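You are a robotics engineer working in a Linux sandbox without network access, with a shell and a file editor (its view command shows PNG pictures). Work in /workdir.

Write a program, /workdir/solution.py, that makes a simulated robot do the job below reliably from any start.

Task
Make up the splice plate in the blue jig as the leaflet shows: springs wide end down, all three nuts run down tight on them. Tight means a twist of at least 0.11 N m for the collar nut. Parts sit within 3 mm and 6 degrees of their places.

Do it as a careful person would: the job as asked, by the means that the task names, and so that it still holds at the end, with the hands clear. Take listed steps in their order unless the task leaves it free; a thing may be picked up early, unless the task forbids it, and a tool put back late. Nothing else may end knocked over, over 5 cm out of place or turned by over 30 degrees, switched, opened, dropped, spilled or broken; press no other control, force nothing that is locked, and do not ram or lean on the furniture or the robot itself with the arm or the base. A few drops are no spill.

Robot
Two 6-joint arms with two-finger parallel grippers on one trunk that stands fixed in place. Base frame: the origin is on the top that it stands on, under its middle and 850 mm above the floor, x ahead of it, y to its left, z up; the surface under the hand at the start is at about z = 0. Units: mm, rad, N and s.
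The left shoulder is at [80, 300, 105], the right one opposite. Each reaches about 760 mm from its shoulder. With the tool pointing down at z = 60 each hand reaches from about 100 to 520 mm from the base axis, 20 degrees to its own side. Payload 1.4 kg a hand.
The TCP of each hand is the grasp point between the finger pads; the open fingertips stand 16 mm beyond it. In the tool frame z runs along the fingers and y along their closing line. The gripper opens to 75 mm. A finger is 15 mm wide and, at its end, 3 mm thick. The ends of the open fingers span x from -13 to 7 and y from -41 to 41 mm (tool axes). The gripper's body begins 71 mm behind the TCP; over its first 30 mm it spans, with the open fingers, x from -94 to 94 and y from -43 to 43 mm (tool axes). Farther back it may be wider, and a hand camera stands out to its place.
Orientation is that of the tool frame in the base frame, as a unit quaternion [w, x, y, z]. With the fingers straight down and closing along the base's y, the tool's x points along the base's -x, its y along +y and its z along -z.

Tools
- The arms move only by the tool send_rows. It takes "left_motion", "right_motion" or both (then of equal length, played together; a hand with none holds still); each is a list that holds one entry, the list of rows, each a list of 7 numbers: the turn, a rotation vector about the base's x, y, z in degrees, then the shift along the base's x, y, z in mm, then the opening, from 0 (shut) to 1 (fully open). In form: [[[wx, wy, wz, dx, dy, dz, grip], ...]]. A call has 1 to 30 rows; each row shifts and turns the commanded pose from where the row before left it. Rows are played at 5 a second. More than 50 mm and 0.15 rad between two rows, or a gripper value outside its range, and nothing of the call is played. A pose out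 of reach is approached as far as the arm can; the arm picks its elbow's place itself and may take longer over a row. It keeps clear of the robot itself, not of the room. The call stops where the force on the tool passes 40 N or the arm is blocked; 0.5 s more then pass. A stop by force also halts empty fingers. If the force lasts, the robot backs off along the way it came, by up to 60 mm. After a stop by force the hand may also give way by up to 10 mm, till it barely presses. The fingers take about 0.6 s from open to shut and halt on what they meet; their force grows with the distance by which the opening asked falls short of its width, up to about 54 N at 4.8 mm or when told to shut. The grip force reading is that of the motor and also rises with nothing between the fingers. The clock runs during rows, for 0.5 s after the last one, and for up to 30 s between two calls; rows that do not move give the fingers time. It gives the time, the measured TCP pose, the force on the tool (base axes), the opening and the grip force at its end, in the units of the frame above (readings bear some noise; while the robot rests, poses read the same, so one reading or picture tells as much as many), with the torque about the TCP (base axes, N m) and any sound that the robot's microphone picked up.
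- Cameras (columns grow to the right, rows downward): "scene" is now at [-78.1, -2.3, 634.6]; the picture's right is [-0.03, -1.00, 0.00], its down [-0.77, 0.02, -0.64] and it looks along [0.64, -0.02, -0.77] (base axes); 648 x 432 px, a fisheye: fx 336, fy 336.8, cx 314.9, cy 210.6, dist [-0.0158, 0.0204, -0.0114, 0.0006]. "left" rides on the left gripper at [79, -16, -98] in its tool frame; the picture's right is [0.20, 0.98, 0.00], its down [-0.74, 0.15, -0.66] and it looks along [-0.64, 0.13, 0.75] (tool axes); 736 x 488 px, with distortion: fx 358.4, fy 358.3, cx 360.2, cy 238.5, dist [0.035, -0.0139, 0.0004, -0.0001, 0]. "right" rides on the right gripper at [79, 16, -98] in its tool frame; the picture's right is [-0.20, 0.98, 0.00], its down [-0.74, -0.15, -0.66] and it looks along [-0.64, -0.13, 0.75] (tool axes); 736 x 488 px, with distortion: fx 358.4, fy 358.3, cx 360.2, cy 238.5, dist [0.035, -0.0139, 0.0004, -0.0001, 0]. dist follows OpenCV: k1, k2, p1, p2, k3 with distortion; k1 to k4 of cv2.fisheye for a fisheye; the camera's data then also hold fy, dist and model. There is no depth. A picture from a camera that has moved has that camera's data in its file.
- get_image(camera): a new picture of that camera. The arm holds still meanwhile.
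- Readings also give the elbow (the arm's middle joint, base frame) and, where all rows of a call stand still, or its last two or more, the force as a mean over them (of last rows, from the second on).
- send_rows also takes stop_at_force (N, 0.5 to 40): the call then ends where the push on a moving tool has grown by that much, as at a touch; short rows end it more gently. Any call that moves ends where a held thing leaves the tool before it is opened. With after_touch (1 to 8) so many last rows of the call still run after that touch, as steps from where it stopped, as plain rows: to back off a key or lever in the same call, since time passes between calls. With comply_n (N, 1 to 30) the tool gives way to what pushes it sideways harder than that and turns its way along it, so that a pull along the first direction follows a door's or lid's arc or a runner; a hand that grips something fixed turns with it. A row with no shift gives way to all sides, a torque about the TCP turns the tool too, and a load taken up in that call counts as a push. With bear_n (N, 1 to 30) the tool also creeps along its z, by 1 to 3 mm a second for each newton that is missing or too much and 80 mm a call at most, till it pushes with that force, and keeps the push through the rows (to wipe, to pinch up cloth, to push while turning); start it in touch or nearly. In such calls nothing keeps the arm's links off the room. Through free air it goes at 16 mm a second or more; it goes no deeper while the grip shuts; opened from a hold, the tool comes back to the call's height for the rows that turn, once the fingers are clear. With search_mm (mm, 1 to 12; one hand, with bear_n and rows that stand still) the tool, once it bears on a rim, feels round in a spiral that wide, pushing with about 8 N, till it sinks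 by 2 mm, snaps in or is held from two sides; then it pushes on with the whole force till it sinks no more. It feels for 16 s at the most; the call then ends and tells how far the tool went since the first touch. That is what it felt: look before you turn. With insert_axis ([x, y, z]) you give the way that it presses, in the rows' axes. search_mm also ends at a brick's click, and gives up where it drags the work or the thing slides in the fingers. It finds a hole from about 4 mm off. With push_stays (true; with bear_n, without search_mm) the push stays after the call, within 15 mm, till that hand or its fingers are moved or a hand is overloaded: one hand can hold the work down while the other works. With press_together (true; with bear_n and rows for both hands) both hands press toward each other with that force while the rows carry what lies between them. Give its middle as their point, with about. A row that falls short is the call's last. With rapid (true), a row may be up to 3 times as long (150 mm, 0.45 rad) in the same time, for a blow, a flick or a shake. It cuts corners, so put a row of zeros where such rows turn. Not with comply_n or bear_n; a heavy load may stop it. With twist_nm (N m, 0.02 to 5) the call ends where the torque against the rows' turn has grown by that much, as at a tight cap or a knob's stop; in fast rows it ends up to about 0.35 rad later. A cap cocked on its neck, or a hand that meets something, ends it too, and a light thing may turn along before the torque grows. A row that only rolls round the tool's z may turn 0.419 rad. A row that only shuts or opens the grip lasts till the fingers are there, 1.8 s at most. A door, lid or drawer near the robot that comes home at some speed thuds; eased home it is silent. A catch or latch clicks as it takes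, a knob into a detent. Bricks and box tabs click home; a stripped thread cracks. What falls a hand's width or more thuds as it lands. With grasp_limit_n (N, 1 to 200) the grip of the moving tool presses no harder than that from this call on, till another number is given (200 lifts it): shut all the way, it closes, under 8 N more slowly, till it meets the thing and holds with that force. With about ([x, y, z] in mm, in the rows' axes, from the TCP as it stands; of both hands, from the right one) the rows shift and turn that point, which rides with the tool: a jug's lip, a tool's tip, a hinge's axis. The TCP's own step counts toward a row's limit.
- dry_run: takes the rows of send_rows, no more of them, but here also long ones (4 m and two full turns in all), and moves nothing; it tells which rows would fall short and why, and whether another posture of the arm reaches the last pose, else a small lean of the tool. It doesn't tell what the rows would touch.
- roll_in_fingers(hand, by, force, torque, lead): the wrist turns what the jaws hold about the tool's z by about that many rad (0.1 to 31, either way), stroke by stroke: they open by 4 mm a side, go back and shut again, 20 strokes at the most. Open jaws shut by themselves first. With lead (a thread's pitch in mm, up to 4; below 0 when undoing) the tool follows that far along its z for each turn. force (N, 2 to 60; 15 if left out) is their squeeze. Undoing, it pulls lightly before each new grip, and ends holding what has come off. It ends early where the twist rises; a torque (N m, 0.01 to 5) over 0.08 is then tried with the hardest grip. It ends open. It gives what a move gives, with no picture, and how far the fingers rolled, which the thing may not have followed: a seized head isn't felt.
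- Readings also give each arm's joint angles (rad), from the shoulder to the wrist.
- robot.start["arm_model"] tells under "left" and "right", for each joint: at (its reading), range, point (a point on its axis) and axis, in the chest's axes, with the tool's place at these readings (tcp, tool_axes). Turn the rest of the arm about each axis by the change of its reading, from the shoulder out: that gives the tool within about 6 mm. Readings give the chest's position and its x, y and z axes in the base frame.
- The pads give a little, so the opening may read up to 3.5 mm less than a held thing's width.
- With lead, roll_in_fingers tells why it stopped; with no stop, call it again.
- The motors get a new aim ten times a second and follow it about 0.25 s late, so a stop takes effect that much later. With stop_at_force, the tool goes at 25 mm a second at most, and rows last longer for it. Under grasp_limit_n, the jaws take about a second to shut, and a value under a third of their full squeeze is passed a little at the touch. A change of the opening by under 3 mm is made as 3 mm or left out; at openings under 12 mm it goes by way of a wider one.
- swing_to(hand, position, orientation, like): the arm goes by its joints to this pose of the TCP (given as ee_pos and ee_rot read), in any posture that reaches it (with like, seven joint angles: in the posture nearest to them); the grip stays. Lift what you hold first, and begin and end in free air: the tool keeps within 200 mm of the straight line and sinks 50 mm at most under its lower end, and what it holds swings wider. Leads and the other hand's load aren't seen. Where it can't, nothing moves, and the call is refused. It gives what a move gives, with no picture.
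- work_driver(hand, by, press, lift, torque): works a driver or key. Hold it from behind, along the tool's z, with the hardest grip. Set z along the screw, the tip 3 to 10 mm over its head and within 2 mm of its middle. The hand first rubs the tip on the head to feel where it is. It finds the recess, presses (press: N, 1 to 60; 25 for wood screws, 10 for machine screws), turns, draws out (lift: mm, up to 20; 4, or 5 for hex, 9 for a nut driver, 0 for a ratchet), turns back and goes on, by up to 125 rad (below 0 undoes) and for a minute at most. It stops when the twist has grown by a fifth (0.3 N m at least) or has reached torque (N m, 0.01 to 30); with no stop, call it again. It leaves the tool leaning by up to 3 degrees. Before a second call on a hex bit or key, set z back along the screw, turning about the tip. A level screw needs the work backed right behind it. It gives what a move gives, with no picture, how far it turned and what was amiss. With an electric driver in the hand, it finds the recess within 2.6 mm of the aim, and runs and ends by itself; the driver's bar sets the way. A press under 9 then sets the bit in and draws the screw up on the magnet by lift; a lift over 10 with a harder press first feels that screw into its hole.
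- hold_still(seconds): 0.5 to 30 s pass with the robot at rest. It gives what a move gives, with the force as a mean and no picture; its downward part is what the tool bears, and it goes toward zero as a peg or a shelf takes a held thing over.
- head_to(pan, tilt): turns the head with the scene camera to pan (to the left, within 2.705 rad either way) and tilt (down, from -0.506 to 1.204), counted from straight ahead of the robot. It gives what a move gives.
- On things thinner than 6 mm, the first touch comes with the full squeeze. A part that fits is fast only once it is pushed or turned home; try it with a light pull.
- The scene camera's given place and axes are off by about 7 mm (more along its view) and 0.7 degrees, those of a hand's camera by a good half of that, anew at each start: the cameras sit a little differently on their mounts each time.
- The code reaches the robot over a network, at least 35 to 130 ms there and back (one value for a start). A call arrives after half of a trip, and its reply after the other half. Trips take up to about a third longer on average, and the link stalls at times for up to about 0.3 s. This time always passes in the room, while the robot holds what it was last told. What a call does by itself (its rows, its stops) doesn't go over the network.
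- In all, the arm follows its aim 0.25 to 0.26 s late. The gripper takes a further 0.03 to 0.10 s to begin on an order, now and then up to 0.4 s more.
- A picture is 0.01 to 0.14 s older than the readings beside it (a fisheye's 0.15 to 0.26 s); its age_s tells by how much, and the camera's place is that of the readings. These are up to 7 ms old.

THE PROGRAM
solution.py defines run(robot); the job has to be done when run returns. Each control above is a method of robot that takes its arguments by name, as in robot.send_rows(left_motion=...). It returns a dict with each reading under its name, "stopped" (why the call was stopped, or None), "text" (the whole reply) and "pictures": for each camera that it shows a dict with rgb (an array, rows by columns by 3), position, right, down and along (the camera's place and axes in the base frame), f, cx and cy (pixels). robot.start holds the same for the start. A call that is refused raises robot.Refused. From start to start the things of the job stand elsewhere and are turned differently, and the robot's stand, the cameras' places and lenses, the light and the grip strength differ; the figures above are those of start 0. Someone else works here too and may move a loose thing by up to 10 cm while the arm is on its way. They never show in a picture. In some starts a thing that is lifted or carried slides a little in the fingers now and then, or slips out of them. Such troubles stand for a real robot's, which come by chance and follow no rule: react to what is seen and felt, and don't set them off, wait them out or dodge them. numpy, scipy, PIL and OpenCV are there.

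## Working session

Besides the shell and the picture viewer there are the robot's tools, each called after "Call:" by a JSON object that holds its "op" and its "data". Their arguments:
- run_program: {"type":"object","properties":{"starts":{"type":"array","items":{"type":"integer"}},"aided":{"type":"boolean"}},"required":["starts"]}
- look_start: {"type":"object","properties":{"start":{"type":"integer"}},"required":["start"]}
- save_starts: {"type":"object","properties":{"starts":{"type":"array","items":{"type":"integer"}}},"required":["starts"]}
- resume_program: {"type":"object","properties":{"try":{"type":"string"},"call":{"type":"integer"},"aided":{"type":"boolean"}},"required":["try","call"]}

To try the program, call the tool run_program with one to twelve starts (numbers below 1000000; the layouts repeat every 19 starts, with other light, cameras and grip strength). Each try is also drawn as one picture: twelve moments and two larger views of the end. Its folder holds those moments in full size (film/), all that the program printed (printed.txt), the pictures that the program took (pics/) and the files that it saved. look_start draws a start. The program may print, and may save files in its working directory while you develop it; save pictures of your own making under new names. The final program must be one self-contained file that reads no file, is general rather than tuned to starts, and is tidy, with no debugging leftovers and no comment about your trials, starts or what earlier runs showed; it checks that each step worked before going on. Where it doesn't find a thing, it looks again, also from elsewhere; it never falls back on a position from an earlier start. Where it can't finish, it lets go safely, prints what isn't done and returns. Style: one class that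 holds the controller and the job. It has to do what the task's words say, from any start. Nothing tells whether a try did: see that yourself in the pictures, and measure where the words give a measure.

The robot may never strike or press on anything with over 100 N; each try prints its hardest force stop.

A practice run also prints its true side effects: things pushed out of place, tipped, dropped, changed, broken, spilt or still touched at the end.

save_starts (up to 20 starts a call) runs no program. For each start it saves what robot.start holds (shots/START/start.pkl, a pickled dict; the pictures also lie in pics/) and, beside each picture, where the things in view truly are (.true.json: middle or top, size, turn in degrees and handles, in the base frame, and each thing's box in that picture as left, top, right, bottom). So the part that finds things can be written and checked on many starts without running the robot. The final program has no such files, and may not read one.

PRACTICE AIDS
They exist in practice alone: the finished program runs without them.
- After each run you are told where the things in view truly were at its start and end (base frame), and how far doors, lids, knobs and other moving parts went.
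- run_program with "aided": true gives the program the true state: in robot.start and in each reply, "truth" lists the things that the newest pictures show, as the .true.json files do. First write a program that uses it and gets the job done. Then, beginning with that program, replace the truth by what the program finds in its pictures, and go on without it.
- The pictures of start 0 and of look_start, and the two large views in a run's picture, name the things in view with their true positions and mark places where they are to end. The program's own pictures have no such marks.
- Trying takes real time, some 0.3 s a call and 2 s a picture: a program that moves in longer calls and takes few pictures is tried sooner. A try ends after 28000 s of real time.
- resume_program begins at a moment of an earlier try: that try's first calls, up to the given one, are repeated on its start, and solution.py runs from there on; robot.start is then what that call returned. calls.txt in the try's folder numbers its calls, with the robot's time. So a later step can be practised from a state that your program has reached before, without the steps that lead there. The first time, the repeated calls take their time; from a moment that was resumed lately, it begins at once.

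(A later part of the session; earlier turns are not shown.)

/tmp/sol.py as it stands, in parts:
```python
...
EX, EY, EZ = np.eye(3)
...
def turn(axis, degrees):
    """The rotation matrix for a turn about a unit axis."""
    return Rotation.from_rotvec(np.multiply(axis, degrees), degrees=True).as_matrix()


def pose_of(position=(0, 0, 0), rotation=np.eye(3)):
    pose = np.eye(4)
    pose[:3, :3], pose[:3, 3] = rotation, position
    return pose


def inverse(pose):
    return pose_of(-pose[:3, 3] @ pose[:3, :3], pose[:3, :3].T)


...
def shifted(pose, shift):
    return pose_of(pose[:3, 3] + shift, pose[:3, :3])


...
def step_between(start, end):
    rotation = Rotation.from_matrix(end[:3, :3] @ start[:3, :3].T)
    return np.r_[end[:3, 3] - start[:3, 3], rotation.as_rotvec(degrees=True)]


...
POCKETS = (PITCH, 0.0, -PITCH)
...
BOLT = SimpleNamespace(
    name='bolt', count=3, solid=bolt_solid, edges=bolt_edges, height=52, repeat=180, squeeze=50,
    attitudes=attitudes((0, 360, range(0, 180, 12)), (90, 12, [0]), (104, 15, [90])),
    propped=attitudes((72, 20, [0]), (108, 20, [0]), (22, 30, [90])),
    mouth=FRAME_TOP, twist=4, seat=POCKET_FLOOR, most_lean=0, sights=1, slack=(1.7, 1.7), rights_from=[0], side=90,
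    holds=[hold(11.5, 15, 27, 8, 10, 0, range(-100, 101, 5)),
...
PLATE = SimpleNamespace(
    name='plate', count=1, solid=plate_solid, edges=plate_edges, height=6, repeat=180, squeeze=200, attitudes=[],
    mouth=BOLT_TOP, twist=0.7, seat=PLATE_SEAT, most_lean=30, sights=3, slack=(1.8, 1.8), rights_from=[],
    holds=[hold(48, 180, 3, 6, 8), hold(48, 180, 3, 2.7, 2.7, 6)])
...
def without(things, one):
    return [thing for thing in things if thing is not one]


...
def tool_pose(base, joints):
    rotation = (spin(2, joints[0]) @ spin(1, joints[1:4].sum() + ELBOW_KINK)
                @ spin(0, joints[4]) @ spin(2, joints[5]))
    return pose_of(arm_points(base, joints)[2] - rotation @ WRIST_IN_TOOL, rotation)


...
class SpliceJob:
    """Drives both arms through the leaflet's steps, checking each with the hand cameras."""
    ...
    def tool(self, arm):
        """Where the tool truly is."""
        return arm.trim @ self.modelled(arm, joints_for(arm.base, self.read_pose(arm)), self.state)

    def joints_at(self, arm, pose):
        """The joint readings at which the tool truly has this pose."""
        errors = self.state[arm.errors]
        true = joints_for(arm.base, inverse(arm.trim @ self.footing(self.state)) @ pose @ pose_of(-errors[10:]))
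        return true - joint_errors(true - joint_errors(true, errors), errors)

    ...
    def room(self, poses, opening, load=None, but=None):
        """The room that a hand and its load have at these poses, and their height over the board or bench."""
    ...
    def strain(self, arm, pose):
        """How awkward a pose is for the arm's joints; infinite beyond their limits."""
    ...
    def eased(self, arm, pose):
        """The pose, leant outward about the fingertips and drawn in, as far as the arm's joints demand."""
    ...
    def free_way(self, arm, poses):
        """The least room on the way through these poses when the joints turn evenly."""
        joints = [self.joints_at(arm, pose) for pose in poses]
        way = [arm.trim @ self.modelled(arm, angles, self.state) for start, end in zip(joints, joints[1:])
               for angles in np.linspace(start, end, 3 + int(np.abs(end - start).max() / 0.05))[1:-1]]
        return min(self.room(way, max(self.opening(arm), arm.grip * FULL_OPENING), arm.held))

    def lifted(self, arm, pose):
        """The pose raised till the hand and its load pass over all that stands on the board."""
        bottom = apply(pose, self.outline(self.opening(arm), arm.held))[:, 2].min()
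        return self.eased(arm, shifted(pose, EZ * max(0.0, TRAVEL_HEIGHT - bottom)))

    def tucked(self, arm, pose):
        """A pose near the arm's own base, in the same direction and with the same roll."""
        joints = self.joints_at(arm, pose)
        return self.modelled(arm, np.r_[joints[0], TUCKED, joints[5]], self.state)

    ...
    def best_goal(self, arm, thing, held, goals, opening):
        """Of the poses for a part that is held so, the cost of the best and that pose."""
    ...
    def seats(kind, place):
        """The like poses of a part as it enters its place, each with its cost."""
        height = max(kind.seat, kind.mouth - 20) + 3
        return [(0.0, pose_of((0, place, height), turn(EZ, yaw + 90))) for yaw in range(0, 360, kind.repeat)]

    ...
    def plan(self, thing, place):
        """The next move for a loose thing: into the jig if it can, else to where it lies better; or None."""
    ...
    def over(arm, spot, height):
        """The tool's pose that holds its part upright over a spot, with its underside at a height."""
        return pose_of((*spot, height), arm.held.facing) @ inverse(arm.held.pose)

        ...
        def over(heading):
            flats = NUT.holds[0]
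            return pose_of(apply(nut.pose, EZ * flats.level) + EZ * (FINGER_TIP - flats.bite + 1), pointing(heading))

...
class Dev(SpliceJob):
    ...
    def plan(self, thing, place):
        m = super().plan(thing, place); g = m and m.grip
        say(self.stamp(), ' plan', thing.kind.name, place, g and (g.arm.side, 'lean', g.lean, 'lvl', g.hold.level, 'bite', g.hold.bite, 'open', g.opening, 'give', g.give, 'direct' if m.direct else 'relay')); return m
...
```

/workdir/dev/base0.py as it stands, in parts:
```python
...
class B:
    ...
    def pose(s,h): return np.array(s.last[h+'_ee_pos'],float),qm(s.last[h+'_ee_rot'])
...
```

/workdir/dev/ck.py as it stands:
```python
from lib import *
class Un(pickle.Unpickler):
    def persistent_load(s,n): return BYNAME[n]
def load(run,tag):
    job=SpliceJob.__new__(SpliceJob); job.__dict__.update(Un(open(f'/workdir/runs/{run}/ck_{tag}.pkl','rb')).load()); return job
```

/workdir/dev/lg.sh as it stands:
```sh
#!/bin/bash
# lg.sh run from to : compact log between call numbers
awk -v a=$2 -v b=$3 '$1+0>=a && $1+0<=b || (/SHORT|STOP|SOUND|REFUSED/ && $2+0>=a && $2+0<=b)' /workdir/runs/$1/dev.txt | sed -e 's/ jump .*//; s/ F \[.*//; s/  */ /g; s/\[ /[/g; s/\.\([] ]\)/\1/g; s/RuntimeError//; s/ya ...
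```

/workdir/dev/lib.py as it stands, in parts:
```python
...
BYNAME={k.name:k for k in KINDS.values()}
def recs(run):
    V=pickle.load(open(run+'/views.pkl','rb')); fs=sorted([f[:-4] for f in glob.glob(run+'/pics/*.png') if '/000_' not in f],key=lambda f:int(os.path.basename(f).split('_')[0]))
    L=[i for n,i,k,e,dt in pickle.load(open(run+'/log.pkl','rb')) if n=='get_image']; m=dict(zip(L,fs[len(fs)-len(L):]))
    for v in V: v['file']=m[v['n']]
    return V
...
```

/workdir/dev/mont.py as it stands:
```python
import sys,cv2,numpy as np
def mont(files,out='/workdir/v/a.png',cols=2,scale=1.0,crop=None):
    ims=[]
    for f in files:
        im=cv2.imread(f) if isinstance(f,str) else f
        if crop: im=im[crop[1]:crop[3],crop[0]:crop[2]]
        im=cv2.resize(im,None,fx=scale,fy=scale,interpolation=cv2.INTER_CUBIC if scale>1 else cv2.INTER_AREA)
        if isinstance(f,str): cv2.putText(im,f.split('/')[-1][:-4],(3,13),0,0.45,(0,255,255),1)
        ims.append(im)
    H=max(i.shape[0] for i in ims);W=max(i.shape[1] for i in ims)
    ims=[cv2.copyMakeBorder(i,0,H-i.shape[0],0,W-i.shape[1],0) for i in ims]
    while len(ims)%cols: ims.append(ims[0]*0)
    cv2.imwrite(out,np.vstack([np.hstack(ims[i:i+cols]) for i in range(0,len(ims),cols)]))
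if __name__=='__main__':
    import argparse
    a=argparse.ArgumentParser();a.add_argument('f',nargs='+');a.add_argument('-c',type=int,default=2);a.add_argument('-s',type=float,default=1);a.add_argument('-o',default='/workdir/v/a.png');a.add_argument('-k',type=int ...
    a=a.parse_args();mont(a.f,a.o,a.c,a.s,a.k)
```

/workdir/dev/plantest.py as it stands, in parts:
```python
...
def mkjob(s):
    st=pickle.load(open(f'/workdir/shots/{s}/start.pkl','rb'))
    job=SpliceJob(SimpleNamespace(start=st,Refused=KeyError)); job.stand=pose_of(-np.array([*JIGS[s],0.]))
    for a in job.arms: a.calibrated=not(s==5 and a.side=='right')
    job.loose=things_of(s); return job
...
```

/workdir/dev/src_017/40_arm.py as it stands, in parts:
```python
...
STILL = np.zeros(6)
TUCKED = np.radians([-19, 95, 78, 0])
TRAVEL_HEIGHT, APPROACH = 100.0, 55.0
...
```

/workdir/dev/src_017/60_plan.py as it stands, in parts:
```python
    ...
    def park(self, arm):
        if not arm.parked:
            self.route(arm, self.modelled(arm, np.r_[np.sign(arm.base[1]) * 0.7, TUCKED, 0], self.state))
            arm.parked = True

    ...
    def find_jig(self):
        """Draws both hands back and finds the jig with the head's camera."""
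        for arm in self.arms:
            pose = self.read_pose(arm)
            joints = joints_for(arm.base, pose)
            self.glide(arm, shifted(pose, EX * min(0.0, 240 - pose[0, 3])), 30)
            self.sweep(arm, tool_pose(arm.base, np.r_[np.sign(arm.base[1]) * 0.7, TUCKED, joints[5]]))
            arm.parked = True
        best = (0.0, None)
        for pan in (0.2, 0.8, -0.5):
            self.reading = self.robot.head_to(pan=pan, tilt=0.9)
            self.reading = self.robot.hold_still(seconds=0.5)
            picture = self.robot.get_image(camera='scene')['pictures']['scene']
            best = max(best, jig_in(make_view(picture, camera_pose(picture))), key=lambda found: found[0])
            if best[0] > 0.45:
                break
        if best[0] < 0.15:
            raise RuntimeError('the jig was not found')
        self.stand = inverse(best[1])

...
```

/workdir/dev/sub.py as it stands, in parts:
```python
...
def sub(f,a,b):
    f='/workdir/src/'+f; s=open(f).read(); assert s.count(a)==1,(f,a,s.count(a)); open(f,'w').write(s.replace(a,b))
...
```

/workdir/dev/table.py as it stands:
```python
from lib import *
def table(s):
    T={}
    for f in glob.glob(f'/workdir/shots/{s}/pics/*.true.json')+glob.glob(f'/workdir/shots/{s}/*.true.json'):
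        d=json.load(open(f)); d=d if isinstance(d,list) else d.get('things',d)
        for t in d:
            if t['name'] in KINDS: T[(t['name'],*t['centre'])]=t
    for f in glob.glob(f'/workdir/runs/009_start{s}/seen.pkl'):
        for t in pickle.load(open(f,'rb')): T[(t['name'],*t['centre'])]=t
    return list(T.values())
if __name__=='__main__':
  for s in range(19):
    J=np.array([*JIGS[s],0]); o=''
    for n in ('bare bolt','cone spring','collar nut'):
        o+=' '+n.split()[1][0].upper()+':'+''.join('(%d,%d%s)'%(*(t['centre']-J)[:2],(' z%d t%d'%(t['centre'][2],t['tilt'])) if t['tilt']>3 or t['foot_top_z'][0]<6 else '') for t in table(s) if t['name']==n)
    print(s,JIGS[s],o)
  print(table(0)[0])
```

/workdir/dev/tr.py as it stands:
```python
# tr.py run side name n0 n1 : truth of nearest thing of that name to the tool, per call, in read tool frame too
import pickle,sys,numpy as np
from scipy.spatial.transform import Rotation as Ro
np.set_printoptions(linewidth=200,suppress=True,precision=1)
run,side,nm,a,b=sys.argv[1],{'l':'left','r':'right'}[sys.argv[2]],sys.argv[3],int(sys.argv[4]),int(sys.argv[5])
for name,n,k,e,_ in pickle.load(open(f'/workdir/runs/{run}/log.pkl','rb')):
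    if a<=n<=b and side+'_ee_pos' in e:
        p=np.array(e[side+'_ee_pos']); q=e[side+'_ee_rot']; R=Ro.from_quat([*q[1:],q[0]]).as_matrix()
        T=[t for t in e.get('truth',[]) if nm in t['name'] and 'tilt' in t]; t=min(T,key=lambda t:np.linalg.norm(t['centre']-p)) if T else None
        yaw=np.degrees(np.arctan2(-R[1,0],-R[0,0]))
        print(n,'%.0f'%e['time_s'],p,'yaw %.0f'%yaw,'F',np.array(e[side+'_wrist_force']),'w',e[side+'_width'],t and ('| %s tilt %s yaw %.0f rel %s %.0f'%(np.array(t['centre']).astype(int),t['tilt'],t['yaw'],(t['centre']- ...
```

```bash
cd /workdir; dev/lg.sh 017_start97 712 745; cd dev; python tr.py 017_start97 l nut 720 741;  python tr.py 017_start97 l bolt 728 741 | cut -d'|' -f2
```

```text
 713 t1120 width 19.9
 716 t1125 load 0.63 d [1 0 -0 -0 -2 0] nut [-2.7 100.4 119 ] lean 2.0 yaw 30 | true [-3 100 118] tilt 0 yaw 26
 716 t1125 bolt True bolt [-0.3 100.1 52 ] lean 0.0 yaw 90 | true [0 100 52] tilt 0 yaw 90
 716 t1125 FORCED [0.6 97.6]
 722 t1130 adv 6 short 0.1 miss [0.2 -0.2 0.1]
 723 t1130 load 0.59 d [0 -0 -0 -0 1 0] nut [0.7 97.1 92.3] lean 0.4 yaw 30 | true [1 97 92] tilt 2 yaw 25
 731 t1136 adv 8 short 5.6 miss [-1.5 1.1 5.6]
 732 t1142 WRIGGLE 77.6 -> 77.2
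 733 t1145 roll -192 True tool [2.8 98.2 97.7] w 19.9
 733 t1145 TROUBLE (the nut has slid off the tip of its bolt) [attempt, bring, run_down]
 735 t1147 load 0.60 d [-0 -0 -0 -0 -1 0] nut [4.8 97.4 99.8] lean 2.5 yaw -161 | true [5 97 98] tilt 4 yaw -164
 738 t1154 load 0.41 d [0 -0 0 -0 0 0] nut [-56.6 162.5 70 ] lean 3.9 yaw 63 | true [-56 163 70] tilt 4 yaw 60
 STOP 739 send_rows stopped in row 4 (left hand): the force on the tool passed its limit at 54 N (the readings are from after the stop); the commanded pose is now the mea
 739 t1156 TROUBLE in recover (the left arm was stopped: stopped in row 4 (left hand): the force on the tool passed its limit at 54 N (the readings are from after the sto
 741 t1158 load 0.40 d [0 0 0 -0 -1 0] nut [-62.6 163.4 102.4] lean 4.4 yaw 64 | true [-62 164 101] tilt 3 yaw 62
 743 t1159 load 0.55 d [-0 0 -0 -0 -4 0] nut [-74.3 177.3 63.1] lean 2.5 yaw 63 | true [-74 178 63] tilt 4 yaw 61
 STOP 744 send_rows stopped in row 4 (left hand): the force on the tool passed its limit at 45 N (the readings are from after the stop); the commanded pose is now the mea
 744 t1161 TROUBLE in recover (the left arm was stopped: stopped in row 4 (left hand): the force on the tool passed its limit at 45 N (the readings are from after the sto
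720 1128 [279.3  83.9 111.6] yaw 26 F [ 0.5 -0.6  1.9] w 19.9 | [281  98  95] tilt 2 yaw 26 rel [-7.5 13.4 15.5] -0 
721 1129 [280.1  84.1 109.1] yaw 26 F [-0.6  0.5  2.2] w 19.9 | [281  97  93] tilt 2 yaw 25 rel [-6.3 12.7 15. ] -1 
722 1130 [279.6  83.9 108. ] yaw 26 F [0.6 0.  1.2] w 19.9 | [281  97  92] tilt 2 yaw 25 rel [-6.8 12.6 14.9] -1 
724 1131 [279.5  84.  105.2] yaw 26 F [-0.1 -1.1  1.1] w 19.9 | [281  97  89] tilt 2 yaw 25 rel [-6.9 12.5 15.2] -1 
725 1132 [277.3  84.5 101. ] yaw 26 F [ 3.8 -1.2  1.2] w 19.9 | [280  99  85] tilt 2 yaw 26 rel [-8.5 13.2 15. ] 0 
726 1132 [278.1  85.3 101. ] yaw 26 F [-1.9  1.2 -1.9] w 19.9 | [280  99  84] tilt 2 yaw 26 rel [-7.4 13.  16. ] -0 
727 1133 [278.1  85.1 101.2] yaw 26 F [ 3.1 -0.4  1.2] w 19.9 | [280  99  84] tilt 2 yaw 26 rel [-7.5 13.2 16.2] -0 
728 1134 [278.5  85.4 101.1] yaw 26 F [-0.6  1.4 -0.9] w 19.9 | [280  99  84] tilt 1 yaw 26 rel [-7.  13.  16.1] -0 
729 1135 [278.6  85.2 101.1] yaw 26 F [-1.9  2.2 -1.5] w 19.9 | [280  99  85] tilt 1 yaw 26 rel [-7.1 13.2 15.1] -0 
730 1136 [279.1  85.8 100.1] yaw 27 F [ 2.3 -1.4  4.3] w 19.9 | [280 100  84] tilt 1 yaw 26 rel [-6.8 13.7 15. ] -1 
731 1136 [277.9  85.3  99.8] yaw 27 F [ 1.9 -0.7  8.6] w 19.9 | [280 100  84] tilt 0 yaw 26 rel [-8.2 13.7 14.7] -1 
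732 1142 [277.4  85.1  99.4] yaw 27 F [-1.6  2.4  6. ] w 19.9 | [279  99  84] tilt 0 yaw 27 rel [-7.5 13.1 14.3] 0 
733 1145 [276.5  80.  101.4] yaw -163 F [-2.4 -0.7 12.9] w 19.9 | [283  99  83] tilt 4 yaw -163 rel [ 11.2 -17.2  17.9] 0 
734 1147 [278.1  78.6 117.4] yaw -164 F [-1.   0.8 -6. ] w 19.9 | [285  97  97] tilt 4 yaw -164 rel [ 11.2 -16.7  19.9] -0 
736 1154 [220.5 156.   87.6] yaw 58 F [ 2.5 -0.2 17.1] w 19.9 | [224 163  70] tilt 4 yaw 59 rel [-9.   3.  16.7] 1 
737 1154 [220.5 155.5  87.6] yaw 59 F [ 2.2 -0.5 17.2] w 19.9 | [224 163  70] tilt 4 yaw 60 rel [-9.6  3.  16.7] 1 
739 1156 [219.9 153.1  88. ] yaw 60 F [ 0.   3.8 15.8] w 19.9 | [222 161  70] tilt 4 yaw 62 rel [-9.7  4.8 16.5] 2 stopped in row 4 (left hand): the force on the tool passed its limit at 54 N (the readings are from after the stop); the commanded pose is now the measured one
740 1158 [217.9 154.9 119.9] yaw 60 F [ 0.5  0.9 -2.3] w 19.9 | [219 163 101] tilt 4 yaw 62 rel [-9.3  5.6 17.5] 2 
 [280  99  52] tilt 0 yaw 90 rel [-6.4 15.9 48. ] 64 
 [280  99  52] tilt 0 yaw 90 rel [-6.4 16.2 48. ] 64 
 [280  99  52] tilt 1 yaw 90 rel [-5.7 15.8 47. ] 63 
 [280  99  52] tilt 0 yaw 90 rel [-7.1 15.8 46.7] 63 
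 [280  99  52] tilt 0 yaw 90 rel [-7.9 15.7 46.2] 63 
 [282  99  52] tilt 4 yaw 89 rel [  9.3 -19.   48.8] -108 
 [283  98  67] tilt 4 yaw 89 rel [  8.7 -19.7  49.8] -107 
 [226 164  39] tilt 4 yaw 131 rel [-13.1   6.1  47.4] 73 
 [226 163  38] tilt 4 yaw 131 rel [-13.    5.5  48.4] 72 
 [224 161  39] tilt 4 yaw 126 rel [-13.9   7.9  47.2] 66 stopped in row 4 (left hand): the force on the tool passed its limit at 54 N (the readings are from after the stop); the commanded pose is now the measured one
 [225 161  38] tilt 0 yaw 124 rel [-16.7   8.1  80.3] 64 
```

```bash
cd /workdir; for s in 95 100 103 108 109; do echo == $s; grep -A6 "FORCED" runs/017_start$s/dev.txt | grep -v "load\|^--" | sed 's/ F \[.*//; s/  */ /g' | cut -c1-130; done
```

```text
== 95
 585 t823 FORCED [-2.8 99.3]
 591 t828 adv 6 short 0.1 miss [ 0.7 -0.4 0.1]
 596 t832 adv 4 short 6.4 miss [-0.1 -0.1 6.4]
 597 t837 WRIGGLE 78.5 -> 78.4
 598 t840 roll -179 True tool [ 0.6 101.5 99.3] w 19.8
 601 t846 nut dz 1.0 dyaw 0 nut [ 0.4 99. 85. ] lean 0.3 yaw 32 | true [ 0. 100. 84.] tilt 0 yaw 92.0
 717 t1056 FORCED [1.1 2. ]
 722 t1060 adv 5 short 0.2 miss [1.2 0.9 0.2]
 730 t1066 adv 7 short 6.9 miss [-0.4 -1. 6.9]
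 731 t1072 WRIGGLE 78.9 -> 78.5
 732 t1075 roll -196 True tool [ 1.8 1.6 102.2] w 19.8
 735 t1082 nut dz -0.9 dyaw 1 nut [ 0.6 0.1 83.1] lean 0.2 yaw 17 | true [ 0. 0. 83.] tilt 0 yaw -104.0
 851 t1284 FORCED [ 1.4 -102.4]
 857 t1289 adv 6 short -0.8 miss [-0.2 0.5 -0.8]
 864 t1294 adv 6 short 4.9 miss [-2.6 0.7 4.9]
 865 t1300 WRIGGLE 76.9 -> 76.7
 866 t1304 roll -205 True tool [ 3.9 -100.4 98.4] w 19.9
 869 t1309 nut dz 1.0 dyaw -23 nut [ 0.5 -101.2 83.2] lean 0.2 yaw 44 | true [ 1. -101. 83.] tilt 0 yaw 164.0
== 100
 656 t975 FORCED [ 0.2 102.7]
 661 t980 adv 5 short -2.0 miss [ 0.3 -0.5 -2. ]
 665 t983 adv 3 short 6.3 miss [0.7 0.4 6.3]
 666 t989 WRIGGLE 78.3 -> 78.1
 667 t992 roll -214 True tool [ -4.7 100.7 98.8] w 20.0
 667 t992 TROUBLE RuntimeError('the nut has slid off the tip of its bolt') ['attempt', 'bring', 'run_down']
 836 t1299 FORCED [ 2.1 -1.6]
 841 t1303 adv 5 short -0.5 miss [-0. 0.7 -0.5]
 849 t1309 adv 7 short 5.8 miss [ 0.7 -0.2 5.8]
 850 t1315 WRIGGLE 77.8 -> 76.9
 851 t1319 roll -226 True tool [-6.1 6.2 98. ] w 20.0
 851 t1319 TROUBLE RuntimeError('the nut has slid off the tip of its bolt') ['attempt', 'bring', 'run_down']
 992 t1564 FORCED [ -2.7 -101.6]
 998 t1569 adv 6 short 0.1 miss [1. 0.1 0.1]
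1007 t1576 adv 8 short 5.5 miss [-1. -0.4 5.5]
1008 t1582 WRIGGLE 77.5 -> 76.7
1009 t1585 roll -185 True tool [ -7.8 -95.6 98.3] w 20.0
1009 t1585 TROUBLE RuntimeError('the nut has slid off the tip of its bolt') ['attempt', 'bring', 'run_down']
== 103
 649 t1146 FORCED [-1.6 98. ]
 654 t1150 adv 5 short 0.0 miss [ 0.4 -0.6 0. ]
 659 t1154 adv 4 short 5.8 miss [0.6 0.5 5.8]
 660 t1159 WRIGGLE 77.8 -> 77.6
 661 t1163 roll -185 True tool [ 0.5 99.9 98.5] w 19.8
 664 t1168 nut dz 1.1 dyaw -1 nut [-0.2 98.4 84.3] lean 0.2 yaw 25 | true [ 0. 99. 83.] tilt 0 yaw -94.0
 773 t1370 FORCED [-1.2 2.4]
 779 t1374 adv 6 short -0.3 miss [ 0.5 0.2 -0.3]
 784 t1378 adv 4 short 5.8 miss [-0.9 0.7 5.8]
 785 t1384 WRIGGLE 77.8 -> 78.0
 786 t1387 roll -201 True tool [-0.1 0.5 98.4] w 19.8
 789 t1392 nut dz 0.7 dyaw -0 nut [-0.6 -1.3 84.2] lean 0.1 yaw 10 | true [-1. 0. 83.] tilt 0 yaw 10.0
 899 t1579 FORCED [ 2.8 -100.4]
 904 t1583 adv 5 short 0.6 miss [-0.2 0.1 0.6]
 914 t1591 adv 9 short 4.0 miss [ 0.7 -1. 4. ]
 915 t1596 WRIGGLE 76.0 -> 75.4
 916 t1601 roll -210 True tool [-10. -97.9 98.1] w 19.8
 916 t1601 TROUBLE RuntimeError('the nut has slid off the tip of its bolt') ['attempt', 'bring', 'run_down']
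== 108
 763 t1083 FORCED [ -0.9 102.7]
 768 t1087 adv 5 short 0.6 miss [0.4 0.1 0.6]
 775 t1092 adv 6 short 3.7 miss [-0.7 0.5 3.7]
 776 t1098 WRIGGLE 75.7 -> 75.7
 777 t1101 roll -203 True tool [ 1.1 101.4 98. ] w 19.8
 780 t1108 nut dz 1.1 dyaw 1 nut [ 0.1 100.6 82.4] lean 0.2 yaw 10 | true [ 0. 100. 83.] tilt 0 yaw 9.0
 867 t1271 FORCED [ 2.7 -0. ]
 873 t1276 adv 6 short -0.5 miss [ 0.3 -0.4 -0.5]
 881 t1282 adv 7 short 6.1 miss [0.6 0.5 6.1]
 882 t1287 WRIGGLE 78.1 -> 78.1
 883 t1291 roll -211 True tool [-0.9 -1.9 98.4] w 19.8
 886 t1296 nut dz -0.3 dyaw -2 nut [-2.3 -0.6 83.3] lean 0.2 yaw -2 | true [ 0. -1. 84.] tilt 0 yaw 179.0
 979 t1472 FORCED [ -1.3 -102.8]
 985 t1477 adv 6 short -0.5 miss [ 0.4 -0.9 -0.5]
 993 t1483 adv 7 short 4.7 miss [ 1.9 -1.3 4.7]
 994 t1488 WRIGGLE 76.7 -> 76.2
 995 t1493 roll -223 True tool [ -8.4 -98.1 97.1] w 19.8
 995 t1493 TROUBLE RuntimeError('the nut has slid off the tip of its bolt') ['attempt', 'bring', 'run_down']
== 109
 809 t1064 FORCED [-2.4 99.9]
 815 t1069 adv 6 short -0.1 miss [ 0.5 -0.2 -0.1]
 821 t1073 adv 5 short 3.2 miss [ 1.1 -0.3 3.2]
 822 t1078 WRIGGLE 75.2 -> 74.8
 823 t1082 roll -217 True tool [ 0.7 100.3 95.3] w 19.9
 826 t1088 nut dz 1.4 dyaw -15 nut [-0.2 98.7 81.6] lean 0.2 yaw 39 | true [ 0. 100. 83.] tilt 0 yaw 159.0
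 938 t1284 FORCED [1.9 2.1]
 944 t1289 adv 6 short 0.4 miss [ 0.5 -0.7 0.4]
 951 t1294 adv 6 short 5.1 miss [-0.9 -0.1 5.1]
 952 t1300 WRIGGLE 77.1 -> 76.7
 953 t1303 roll -189 True tool [ 2.1 2. 96.2] w 19.9
 956 t1308 nut dz 0.8 dyaw 12 nut [ 0.5 0.2 83.1] lean 0.0 yaw 34 | true [ 0. 0. 84.] tilt 0 yaw 33.0
1069 t1514 FORCED [ 0.7 -102.9]
1074 t1518 adv 5 short -0.7 miss [-0.5 0.6 -0.7]
1081 t1524 adv 6 short 4.8 miss [-1.6 1.2 4.8]
1082 t1529 WRIGGLE 76.8 -> 76.6
1083 t1532 roll -203 True tool [ 1.8 -101.2 96.1] w 19.9
1086 t1538 nut dz 1.0 dyaw 27 nut [ 0.4 -100.5 83.2] lean 0.1 yaw 36 | true [ 0. -101. 83.] tilt 0 yaw -84.0
```

```bash
cd /workdir/dev; cat > wrig.py <<'EOF'
import pickle,glob,re,sys,numpy as np
for run in sorted(glob.glob('/workdir/runs/017_start*')):
    L=pickle.load(open(run+'/log.pkl','rb')); o=''
    def near(tr,name,p):
        T=[t for t in tr or [] if t['name']==name]
        return min(T,key=lambda t:np.linalg.norm(np.array(t['centre'])-p)) if T else None
    for i,(name,n,k,e,_) in enumerate(L):
        if name=='send_rows' and 'twist_nm' in k:
            side='left' if 'left_motion' in k else 'right'
            if len(L[i-1][2].get(side+'_motion',[[]])[0])!=25: continue
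            p=np.array(e[side+'_ee_pos']); r=[]
            for j in (i-2,i-1,i):
                tr=L[j][3].get('truth'); a=near(tr,'collar nut',p); b=near(tr,'bare bolt',p-[0,0,45])
                d=(np.array(a['centre'])-b['centre']).astype(int); r.append('%d,%d'%tuple(d[:2]))
            o+='  | %d '%n+' > '.join(r)+' F%.0f'%L[i-1][3][side+'_wrist_force'][2]
    print(run[-8:],o)
EOF
python wrig.py; cd ..; dev/lg.sh 017_start109 165 232 | grep -v " adv\| note"
```

```text
start100   | 667 0,4 > 1,3 > -5,0 F3  | 718 0,0 > 0,0 > 1,0 F4  | 851 4,-4 > 4,-3 > -8,7 F2  | 904 0,0 > 0,1 > 1,0 F2  | 1009 -3,-2 > -2,-3 > -9,5 F5  | 1060 0,0 > 0,0 > 1,0 F9
start103   | 661 0,0 > 0,0 > 0,0 F8  | 786 -2,4 > -2,2 > 0,0 F3  | 916 5,-2 > 6,-3 > -14,1 F6  | 988 0,0 > 0,0 > 1,0 F10
start106   | 1169 0,0 > 0,0 > 0,0 F4  | 1293 -1,0 > 0,0 > 1,0 F8  | 1469 0,0 > 0,0 > 1,0 F5
start108   | 777 -3,2 > -3,1 > 0,0 F8  | 883 4,2 > 5,1 > -2,0 F2  | 995 1,-5 > 2,-5 > -11,3 F9  | 1052 0,0 > -1,0 > 0,0 F4
start109   | 823 0,0 > -1,-1 > 0,0 F14  | 953 0,0 > 0,0 > 0,0 F7  | 1083 0,0 > 0,0 > 0,0 F6
start111   | 745 0,0 > 0,0 > 0,0 F6  | 875 0,0 > -1,0 > 1,0 F7  | 1004 0,0 > 0,0 > 0,0 F7
start113   | 646 0,0 > 0,0 > 0,0 F7  | 775 -1,0 > -1,0 > 1,0 F5  | 1005 0,0 > 0,0 > 1,0 F7
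_start90   | 648 -1,0 > 0,0 > 0,0 F8  | 775 0,0 > 0,0 > 0,0 F8  | 905 0,0 > -1,0 > 0,0 F13
_start94   | 598 0,0 > 0,0 > 1,0 F12  | 730 0,0 > 0,0 > 0,0 F5  | 899 0,0 > 0,0 > 1,0 F10
_start95   | 598 -2,-1 > -2,-1 > 1,1 F2  | 732 2,2 > 0,0 > 2,0 F1  | 866 0,0 > 0,0 > 2,0 F7
_start96   | 789 -1,0 > 0,0 > 0,0 F13  | 923 0,0 > -1,0 > 1,0 F7  | 1031 1,0 > 0,0 > -1,0 F7
_start97   | 733 0,1 > -1,0 > 1,0 F6  | 987 47,-39 > 46,-39 > 40,-39 F-1
 166 t277 load 0.61 d [0 0 -0 0 0 -1] bolt [-2.8 -99.6 98.5] lean 0.5 yaw 90 | true [-5 -100 100] tilt 1 yaw -90
 172 t282 load 0.61 d [0 0 -0 0 0 0] bolt [0 -100.2 69 ] lean 0.2 yaw 90 | true [-2 -101 71] tilt 1 yaw -90
 189 t298 let go bolt [-0.3 -100.3 50.6] lean 0.0 yaw 90 | true [-1 -100 52] tilt 0 yaw -90
 190 t298 seat 0.58 bolt [-0.2 -100.1 52 ] lean 0.4 yaw 89 | true [-1 -100 52] tilt 0 yaw -90
 190 t298 merged 0.58 bolt [-0.2 -100.1 52 ] lean 0.4 yaw 89 | true [-1 -100 52] tilt 0 yaw -90
 190 t298 FITTED bolt -100.0 [(bolt, [-1, -100, 52], 0, -90)]
 191 t300 ATTEMPT plate 0.0 cpu 68
 191 t300 plan plate 0.0 (left, lean, 0, lvl, 3, bite, 6, open, 67, give, 0.0, direct)
 193 t306 locate 0.86 plate [1.3 291.6 27.5] lean 1.1 yaw 90 | true [0 293 27] tilt 0 yaw -90
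 195 t308 locate 0.86 plate [1.8 290.7 28 ] lean 1.5 yaw 90 | true [0 293 27] tilt 0 yaw -90
 200 t313 width 48.0
 201 t315 TROUBLE (there is no free way for the left arm) [attempt, bring, enter, travel, route]
 203 t318 load 0.64 d [-1 0 -0 0 -0 0] plate [3.4 295.4 108.9] lean 2.2 yaw 89 | true [1 298 107] tilt 1 yaw -90
 205 t319 load 0.63 d [-0 -0 -0 0 0 -0] plate [-0.1 291 70.7] lean 1.3 yaw 89 | true [-2 294 69] tilt 1 yaw -90
 217 t332 let go plate [2.3 290.7 28.7] lean 1.5 yaw 90 | true [0 293 27] tilt 0 yaw -90
 218 t332 locate 1.00 plate [2.1 290.4 28.6] lean 1.6 yaw 90 | true [0 293 27] tilt 0 yaw -90
 218 t332 ATTEMPT plate 0.0 cpu 69
 220 t334 locate 1.00 plate [2.1 290.2 28.8] lean 1.3 yaw 90 | true [0 293 27] tilt 0 yaw -90
 220 t334 plan plate 0.0 (left, lean, 0, lvl, 3, bite, 6, open, 67, give, 0.0, direct)
 222 t336 locate 1.00 plate [1.9 289.9 28.7] lean 1.6 yaw 90 | true [0 293 27] tilt 0 yaw -90
 224 t338 locate 1.00 plate [1.8 289.1 28.7] lean 2.1 yaw 90 | true [0 293 27] tilt 0 yaw -90
 229 t343 width 48.0
 230 t345 TROUBLE (there is no free way for the left arm) [attempt, bring, enter, travel, route]
 232 t347 load 0.62 d [-0 0 0 0 -0 -0] plate [5.7 294.1 106.4] lean 3.0 yaw 90 | true [4 298 104] tilt 1 yaw -90
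```

```bash
cd /workdir; dev/lg.sh 017_start111 150 300 | grep -v " adv"; echo; dev/lg.sh 017_start103 916 975 | grep -v " adv\| seat"
```

```text
 153 t380 let go bolt [0.5 99.9 50.8] lean 0.2 yaw 90 | true [0 100 52] tilt 0 yaw -91
 154 t380 seat 0.61 bolt [0.2 99.7 52 ] lean 0.3 yaw 89 | true [0 100 52] tilt 0 yaw -91
 154 t380 merged 0.61 bolt [0.2 99.7 52 ] lean 0.3 yaw 89 | true [0 100 52] tilt 0 yaw -91
 154 t380 FITTED bolt 100.0 [(bolt, [0, 100, 52], 0, -91)]
 155 t382 ATTEMPT bolt 0.0 cpu 144
 155 t382 plan bolt 0.0 (left, lean, 45, lvl, 27, bite, 8, open, 30.5, give, 0.0, relay)
 157 t389 locate 0.60 bolt [167.9 249.2 38 ] lean 0.0 yaw 178 | true [165 251 38] tilt 0 yaw -2
 159 t392 locate 0.60 bolt [169 249.3 37.4] lean 0.2 yaw 177 | true [165 251 38] tilt 0 yaw -2
 167 t400 width 10.6
 169 t402 load 0.33 d [-1 0 1 2 1 2] bolt [171.7 249.1 63.3] lean 1.6 yaw 175 | true [167 251 66] tilt 0 yaw -2
 172 t410 load 0.21 d [0 0 0 0 0 0] bolt [-20.7 -177 78.4] lean 1.2 yaw 177 | true [-22 -174 78] tilt 2 yaw 0
 185 t424 let go bolt [-18.4 -182.7 39.3] lean 0.6 yaw 177 | true [-21 -179 38] tilt 0 yaw 0
 186 t424 FORGET 1.00 bolt [-18.4 -182.7 39.3] lean 0.6 yaw 177 | true [-21 -179 38] tilt 0 yaw 0
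 186 t424 TROUBLE (the bolt is no longer where it was seen) [attempt, bring, lay_down, locate, locate]
 189 t431 ATTEMPT bolt 0.0 cpu 153
 189 t431 search {} [bolt, spring]
 191 t434 note 0.49 bolt [-20.1 -179.4 38.1] lean 0.3 yaw -1 | true [-21 -179 38] tilt 0 yaw 0
 196 t446 note 0.66 bolt [-20 -178.4 38.2] lean 0.8 yaw 0 | true [-21 -179 38] tilt 0 yaw 0
 216 t487 searched; missing [bolt, spring]
 216 t487 plan bolt 0.0 (left, lean, 0, lvl, 27, bite, 8, open, 30.5, give, 0.0, direct)
 219 t494 locate 0.54 bolt [171.9 349 38.3] lean 1.0 yaw 130 | true [170 349 38] tilt 0 yaw -50
 221 t497 locate 0.54 bolt [171.7 349 38.3] lean 1.3 yaw 129 | true [170 349 38] tilt 0 yaw -50
 230 t506 width 10.6
 233 t512 load 0.41 d [-1 -0 -0 0 -0 -1] bolt [-4.4 2.4 95.2] lean 1.7 yaw 89 | true [-5 3 94] tilt 2 yaw -90
 239 t516 load 0.31 d [0 0 0 -0 0 -1] bolt [0.6 1 69.6] lean 0.2 yaw 92 | true [1 1 69] tilt 0 yaw -89
 251 t530 let go bolt [-0 -0.2 52.9] lean 0.1 yaw 90 | true [0 0 52] tilt 0 yaw -90
 252 t530 seat 0.64 bolt [0.6 -0.1 52 ] lean 0.5 yaw 89 | true [0 0 52] tilt 0 yaw -90
 252 t530 merged 0.64 bolt [0.6 -0.1 52 ] lean 0.5 yaw 89 | true [0 0 52] tilt 0 yaw -90
 252 t530 FITTED bolt 0.0 [(bolt, [0, 0, 52], 0, -90)]
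 253 t531 ATTEMPT bolt -100.0 cpu 178
 253 t531 plan bolt -100.0 None
 253 t531 plan bolt -100.0 None
 253 t531 plan bolt -100.0 None
 253 t531 TROUBLE (the bolt cannot be gripped where it lies) [attempt, bring, approach]
 253 t531 ATTEMPT bolt -100.0 cpu 183
 253 t531 plan bolt -100.0 None
 257 t550 FORGET 0.42 bolt [118.7 -204.3 24.6] lean 104.2 yaw -171 | true [-21 -179 38] tilt 0 yaw 0
 257 t550 TROUBLE (the bolt is no longer where it was seen) [attempt, bring, approach, locate, locate]
 260 t558 ATTEMPT bolt -100.0 cpu 190
 262 t560 locate 0.66 bolt [-20.7 -179.2 38 ] lean 0.2 yaw -1 | true [-21 -179 38] tilt 0 yaw 0
 262 t560 plan bolt -100.0 (right, lean, 0, lvl, 27, bite, 8, open, 30.5, give, 0.0, direct)
 264 t562 locate 0.66 bolt [-20.8 -179.3 38 ] lean 0.2 yaw -0 | true [-21 -179 38] tilt 0 yaw 0
 266 t564 locate 0.66 bolt [-20.8 -178.9 37.7] lean 0.3 yaw -1 | true [-21 -179 38] tilt 0 yaw 0
 275 t573 width 10.6
 278 t578 load 0.44 d [-0 -0 -0 -0 0 -1] bolt [-0.6 -98.7 99.2] lean 1.4 yaw -89 | true [-1 -99 99] tilt 1 yaw -89
 285 t583 load 0.52 d [-0 0 0 -0 0 -1] bolt [0.1 -100.1 67.5] lean 0.4 yaw -89 | true [-1 -100 68] tilt 1 yaw -90
 300 t597 let go bolt [-0.1 -99.6 53 ] lean 0.1 yaw -90 | true [0 -100 52] tilt 0 yaw -91

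 916 t1601 roll -210 True tool [-10 -97.9 98.1] w 19.8
 916 t1601 TROUBLE (the nut has slid off the tip of its bolt) [attempt, bring, run_down]
 918 t1602 load 0.39 d [-1 -0 0 0 -2 -0] nut [2.6 -101.7 99.7] lean 1.3 yaw -119 | true [2 -100 101] tilt 16 yaw -177
 921 t1612 load 0.42 d [0 -0 -0 0 0 -0] nut [188.1 -360.6 63.2] lean 0.8 yaw 31 | true [187 -361 65] tilt 15 yaw -27
 935 t1626 let go nut [190.6 -360.6 16.3] lean 0.2 yaw 31 | true [189 -362 19] tilt 0 yaw -29
 936 t1626 locate 1.00 nut [189.2 -360.8 16.7] lean 0.0 yaw 32 | true [189 -362 19] tilt 0 yaw -29
 942 t1640 merged 0.77 spring [0.4 -99.5 57 ] lean 0.0 yaw -179 | true [0 -100 57] tilt 0 yaw 171
 942 t1640 ATTEMPT nut -100.0 cpu 300
 942 t1640 plan nut -100.0 (right, lean, 0, lvl, 8.5, bite, 3.5, open, 38, give, 0.0, direct)
 944 t1646 locate 1.00 nut [191.8 -362.8 16.3] lean 0.3 yaw 31 | true [189 -362 19] tilt 0 yaw -29
 946 t1649 locate 1.00 nut [192 -362.8 16.8] lean 0.3 yaw 31 | true [189 -362 19] tilt 0 yaw -29
 951 t1654 width 23.9
 951 t1654 TROUBLE (the fingers closed badly on the nut) [attempt, bring, take, take, close_on]
 960 t1672 merged 0.76 spring [0.4 -99.6 57 ] lean 0.1 yaw -180 | true [0 -100 57] tilt 0 yaw 171
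 960 t1672 ATTEMPT nut -100.0 cpu 301
 962 t1676 locate 1.00 nut [191.2 -361.6 16.4] lean 0.1 yaw 29 | true [189 -362 19] tilt 0 yaw -29
 962 t1676 plan nut -100.0 (right, lean, 0, lvl, 8.5, bite, 3.5, open, 38, give, 0.0, direct)
 964 t1679 locate 1.00 nut [192.1 -361.7 16.1] lean 0.1 yaw 32 | true [189 -362 19] tilt 0 yaw -29
 966 t1681 locate 1.00 nut [191.9 -361.6 16.6] lean 0.1 yaw 29 | true [189 -362 19] tilt 0 yaw -29
 971 t1687 width 19.8
 974 t1695 load 0.50 d [-1 -0 -0 0 -1 -0] nut [-3.4 -98.6 119 ] lean 1.4 yaw 150 | true [-3 -99 118] tilt 0 yaw 92
 974 t1695 bolt False bolt [0.2 -99.9 52 ] lean 0.0 yaw 90 | true [0 -100 52] tilt 0 yaw 90
```

```bash
cd /workdir/dev; cat > t109.py <<'EOF'
from ck import *
run='017_start109'
job=load(run,'plate0'); L=pickle.load(open(f'/workdir/runs/{run}/log.pkl','rb'))
V={r['n']:r for r in recs('/workdir/runs/'+run)}
e=[l for l in L if l[1]==201][0][3]; job.reading=e
arm=job.arms[0]; arm.grip=0; arm.parked=False; arm.trim=np.eye(4)
job.loose=[SimpleNamespace(kind=BYNAME[k],pose=p,match=1,failures=0) for k,p in V[203]['loose']]
print([(t.kind.name,t.pose[:3,3].round()) for t in job.loose])
arm.held=SimpleNamespace(kind=PLATE,pose=V[203]['held'][1],width=48)
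print(job.tool(arm).round(2), np.degrees(job.joints_at(arm,job.tool(arm))))
_, seat = job.best_goal(arm, arm.held, arm.held.pose, job.seats(PLATE, 0), 60)
arm.held.facing=seat[:3,:3]; goal=job.eased(arm,job.over(arm,(0,0),110))
print(goal.round(2), np.degrees(job.joints_at(arm,goal)))
def ways_out(pose):
    high = job.lifted(arm, pose)
    back = shifted(high, EX * min(0.0, max(-130.0, 10 - high[0, 3])))
    return [[], [high], [high, back], [high, back, job.tucked(arm, back)], [high, job.tucked(arm, high)]]
start=job.tool(arm)
print(job.room([start],48,arm.held),job.room([goal],48,arm.held))
for i,o in enumerate(ways_out(start)):
  for j,b in enumerate(ways_out(goal)):
    way=o+b[::-1]
    print(i,j,[round(float(job.strain(arm,p)),1) for p in way], round(job.free_way(arm,[start,*way,goal]),1))
EOF
OMP_NUM_THREADS=1 python t109.py
```

```text
[('nut', array([ -30., -174.,   12.])), ('spring', array([  71., -255.,   12.])), ('spring', array([  71., -320.,   12.])), ('spring', array([  70., -385.,   12.])), ('nut', array([ 141., -320.,   12.])), ('washer', array([   1., -320.,   21.])), ('washer', array([   1., -255.,   21.])), ('washer', array([   1., -386.,   21.])), ('nut', array([ 219., -424.,   12.]))]
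[[ -0.01  -1.     0.01   2.38]
 [ -1.     0.01   0.03 295.45]
 [ -0.03  -0.01  -1.    64.37]
 [  0.     0.     0.     1.  ]] [ 54.83   3.03 101.    57.37  -3.28 -33.08]
[[  0.     1.     0.01  -0.08]
 [  1.    -0.    -0.01  -0.19]
 [ -0.01   0.01  -1.   124.5 ]
 [  0.     0.     0.     1.  ]] [-43.91 -12.47 101.54  74.14  -2.87  47.77]
(np.float64(21.66619433375542), np.float64(33.713416440895756)) (np.float64(28.970636606116415), np.float64(94.7654628926901))
0 0 [] -47.7
0 1 [0.0] -47.7
0 2 [0.0, 0.0] -47.7
0 3 [0.0, 0.0, 0.0] -40.9
0 4 [0.0, 0.0] -40.9
1 0 [0.0] -33.7
1 1 [0.0, 0.0] -33.7
1 2 [0.0, 0.0, 0.0] -33.7
1 3 [0.0, 0.0, 0.0, 0.0] -22.9
1 4 [0.0, 0.0, 0.0] -22.9
2 0 [0.0, 0.0] -33.7
2 1 [0.0, 0.0, 0.0] -33.7
2 2 [0.0, 0.0, 0.0, 0.0] -33.7
2 3 [0.0, 0.0, 0.0, 0.0, 0.0] -22.9
2 4 [0.0, 0.0, 0.0, 0.0] -22.9
3 0 [0.0, 0.0, 0.0] -4.2
3 1 [0.0, 0.0, 0.0, 0.0] -4.2
3 2 [0.0, 0.0, 0.0, 0.0, 0.0] -4.2
3 3 [0.0, 0.0, 0.0, 0.0, 0.0, 0.0] -3.3
3 4 [0.0, 0.0, 0.0, 0.0, 0.0] -3.3
4 0 [0.0, 0.0] -4.2
4 1 [0.0, 0.0, 0.0] -4.2
4 2 [0.0, 0.0, 0.0, 0.0] -4.2
4 3 [0.0, 0.0, 0.0, 0.0, 0.0] -3.3
4 4 [0.0, 0.0, 0.0, 0.0] -3.3
```

```bash
cd /workdir/dev; cat > t109b.py <<'EOF'
from plantest import *
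import lib
G=SpliceJob.tucked.__globals__
def routes(s):
    job=mkjob(s)
    job.loose=[t for t in job.loose if t.kind is not BOLT]
    job.fitted=[SimpleNamespace(kind=BOLT,pose=pose_of((0,p,26),turn(EZ,90)),place=p) for p in POCKETS]
    t=[t for t in job.loose if t.kind is PLATE][0]; m=job.plan(t,0.0); arm=m.grip.arm; arm.grip=0
    job.reading=dict(job.reading); job.reading[arm.side+'_width']=48
    job.loose=without(job.loose,t); arm.held=SimpleNamespace(kind=PLATE,pose=inverse(m.grip.pose),width=48)
    start=job.eased(arm,shifted(t.pose@m.grip.pose,EZ*30))
    _, seat = job.best_goal(arm, arm.held, arm.held.pose, job.seats(PLATE, 0), 60)
    arm.held.facing=seat[:3,:3]; goal=job.eased(arm,job.over(arm,(0,0),110))
    def ways_out(pose):
        high = job.lifted(arm, pose)
        back = shifted(high, EX * min(0.0, max(-130.0, 10 - high[0, 3])))
        return [[], [high], [high, back], [high, back, job.tucked(arm, back)], [high, job.tucked(arm, high)]]
    o='%d turn %.0f'%(s,np.linalg.norm(step_between(start,goal)[3:]))
    for T in TS:
        G['TUCKED']=np.radians([*T,0])
        o+='  %.0f'%max(job.free_way(arm,[start,*a,*b[::-1],goal]) for a in ways_out(start) for b in ways_out(goal) if all(job.strain(arm,p)<np.inf for p in a+b))
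    print(o,flush=True)
TS=[(-19,95,78),(-15,85,80),(-12,90,80),(-8,90,80),(-20,85,80),(-25,85,80)]
for T in TS: print(T,tool_pose(np.zeros(2),np.radians([0,*T,0,0]))[:3,3].round(),tool_pose(np.zeros(2),np.radians([0,*T,0,1.5*57]))[:3,3].round())
for s in (0,2,4,5,6,8,9,13,14,18): routes(s)
EOF
OMP_NUM_THREADS=1 python t109b.py
```

```text
(-19, 95, 78) [188.   0. 171.] [226.  43. 179.]
(-15, 85, 80) [215.   0. 203.] [253.  43. 214.]
(-12, 90, 80) [204.   0. 171.] [243.  43. 177.]
(-8, 90, 80) [208.   0. 158.] [247.  43. 161.]
(-20, 85, 80) [205.   0. 219.] [242.  43. 234.]
(-25, 85, 80) [195.   0. 235.] [230.  43. 253.]
0 turn 0  33  33  32  31  34  35
2 turn 0  35  35  35  34  35  35
4 turn 0  33  34  32  31  35  36
5 turn 0  30  32  29  25  34  35
6 turn 180  14  22  8  -5  29  29
8 turn 180  14  21  7  -3  29  29
9 turn 180  21  29  28  29  29  30
13 turn 0  35  35  34  33  35  35
14 turn 180  14  22  8  -2  29  29
18 turn 180  24  29  28  29  32  32
```

```bash
cd /workdir/dev; grep -n TUCKED ../src/*.py | cut -c1-170; cat > ed.py <<'EOF'
from sub import *
sub('40_arm.py', "TUCKED = np.radians([-19, 95, 78, 0])", "PARKED, TUCKED = np.radians([-19, 95, 78, 0]), np.radians([-22, 85, 80, 0])")
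sub('60_plan.py', "np.r_[np.sign(arm.base[1]) * 0.7, TUCKED, 0]", "np.r_[np.sign(arm.base[1]) * 0.7, PARKED, 0]")
sub('60_plan.py', "np.r_[np.sign(arm.base[1]) * 0.7, TUCKED, joints[5]]", "np.r_[np.sign(arm.base[1]) * 0.7, PARKED, joints[5]]")
EOF
python ed.py; OMP_NUM_THREADS=1 python t109.py | tail -10; OMP_NUM_THREADS=1 python t94.py | tail -18 | head -15 | awk '{print $1,$2,$NF}' | tr '\n' ';'
```

```text
../src/40_arm.py:11:TUCKED = np.radians([-19, 95, 78, 0])
../src/60_plan.py:77:        return self.modelled(arm, np.r_[joints[0], TUCKED, joints[5]], self.state)
../src/60_plan.py:100:            self.route(arm, self.modelled(arm, np.r_[np.sign(arm.base[1]) * 0.7, TUCKED, 0], self.state))
../src/60_plan.py:135:            self.sweep(arm, tool_pose(arm.base, np.r_[np.sign(arm.base[1]) * 0.7, TUCKED, joints[5]]))
3 0 [0.0, 0.0, 0.0] 8.5
3 1 [0.0, 0.0, 0.0, 0.0] 8.5
3 2 [0.0, 0.0, 0.0, 0.0, 0.0] 8.5
3 3 [0.0, 0.0, 0.0, 0.0, 0.0, 0.0] 16.9
3 4 [0.0, 0.0, 0.0, 0.0, 0.0] 16.9
4 0 [0.0, 0.0] 8.5
4 1 [0.0, 0.0, 0.0] 8.5
4 2 [0.0, 0.0, 0.0, 0.0] 8.5
4 3 [0.0, 0.0, 0.0, 0.0, 0.0] 16.9
4 4 [0.0, 0.0, 0.0, 0.0] 16.9
2 0 3.0;2 1 3.0;2 2 3.0;2 3 3.0;2 4 3.0;3 0 3.0;3 1 3.0;3 2 3.0;3 3 3.0;3 4 3.0;4 0 -11.8;4 1 -11.8;4 2 -11.8;4 3 -11.8;4 4 -11.8;
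```

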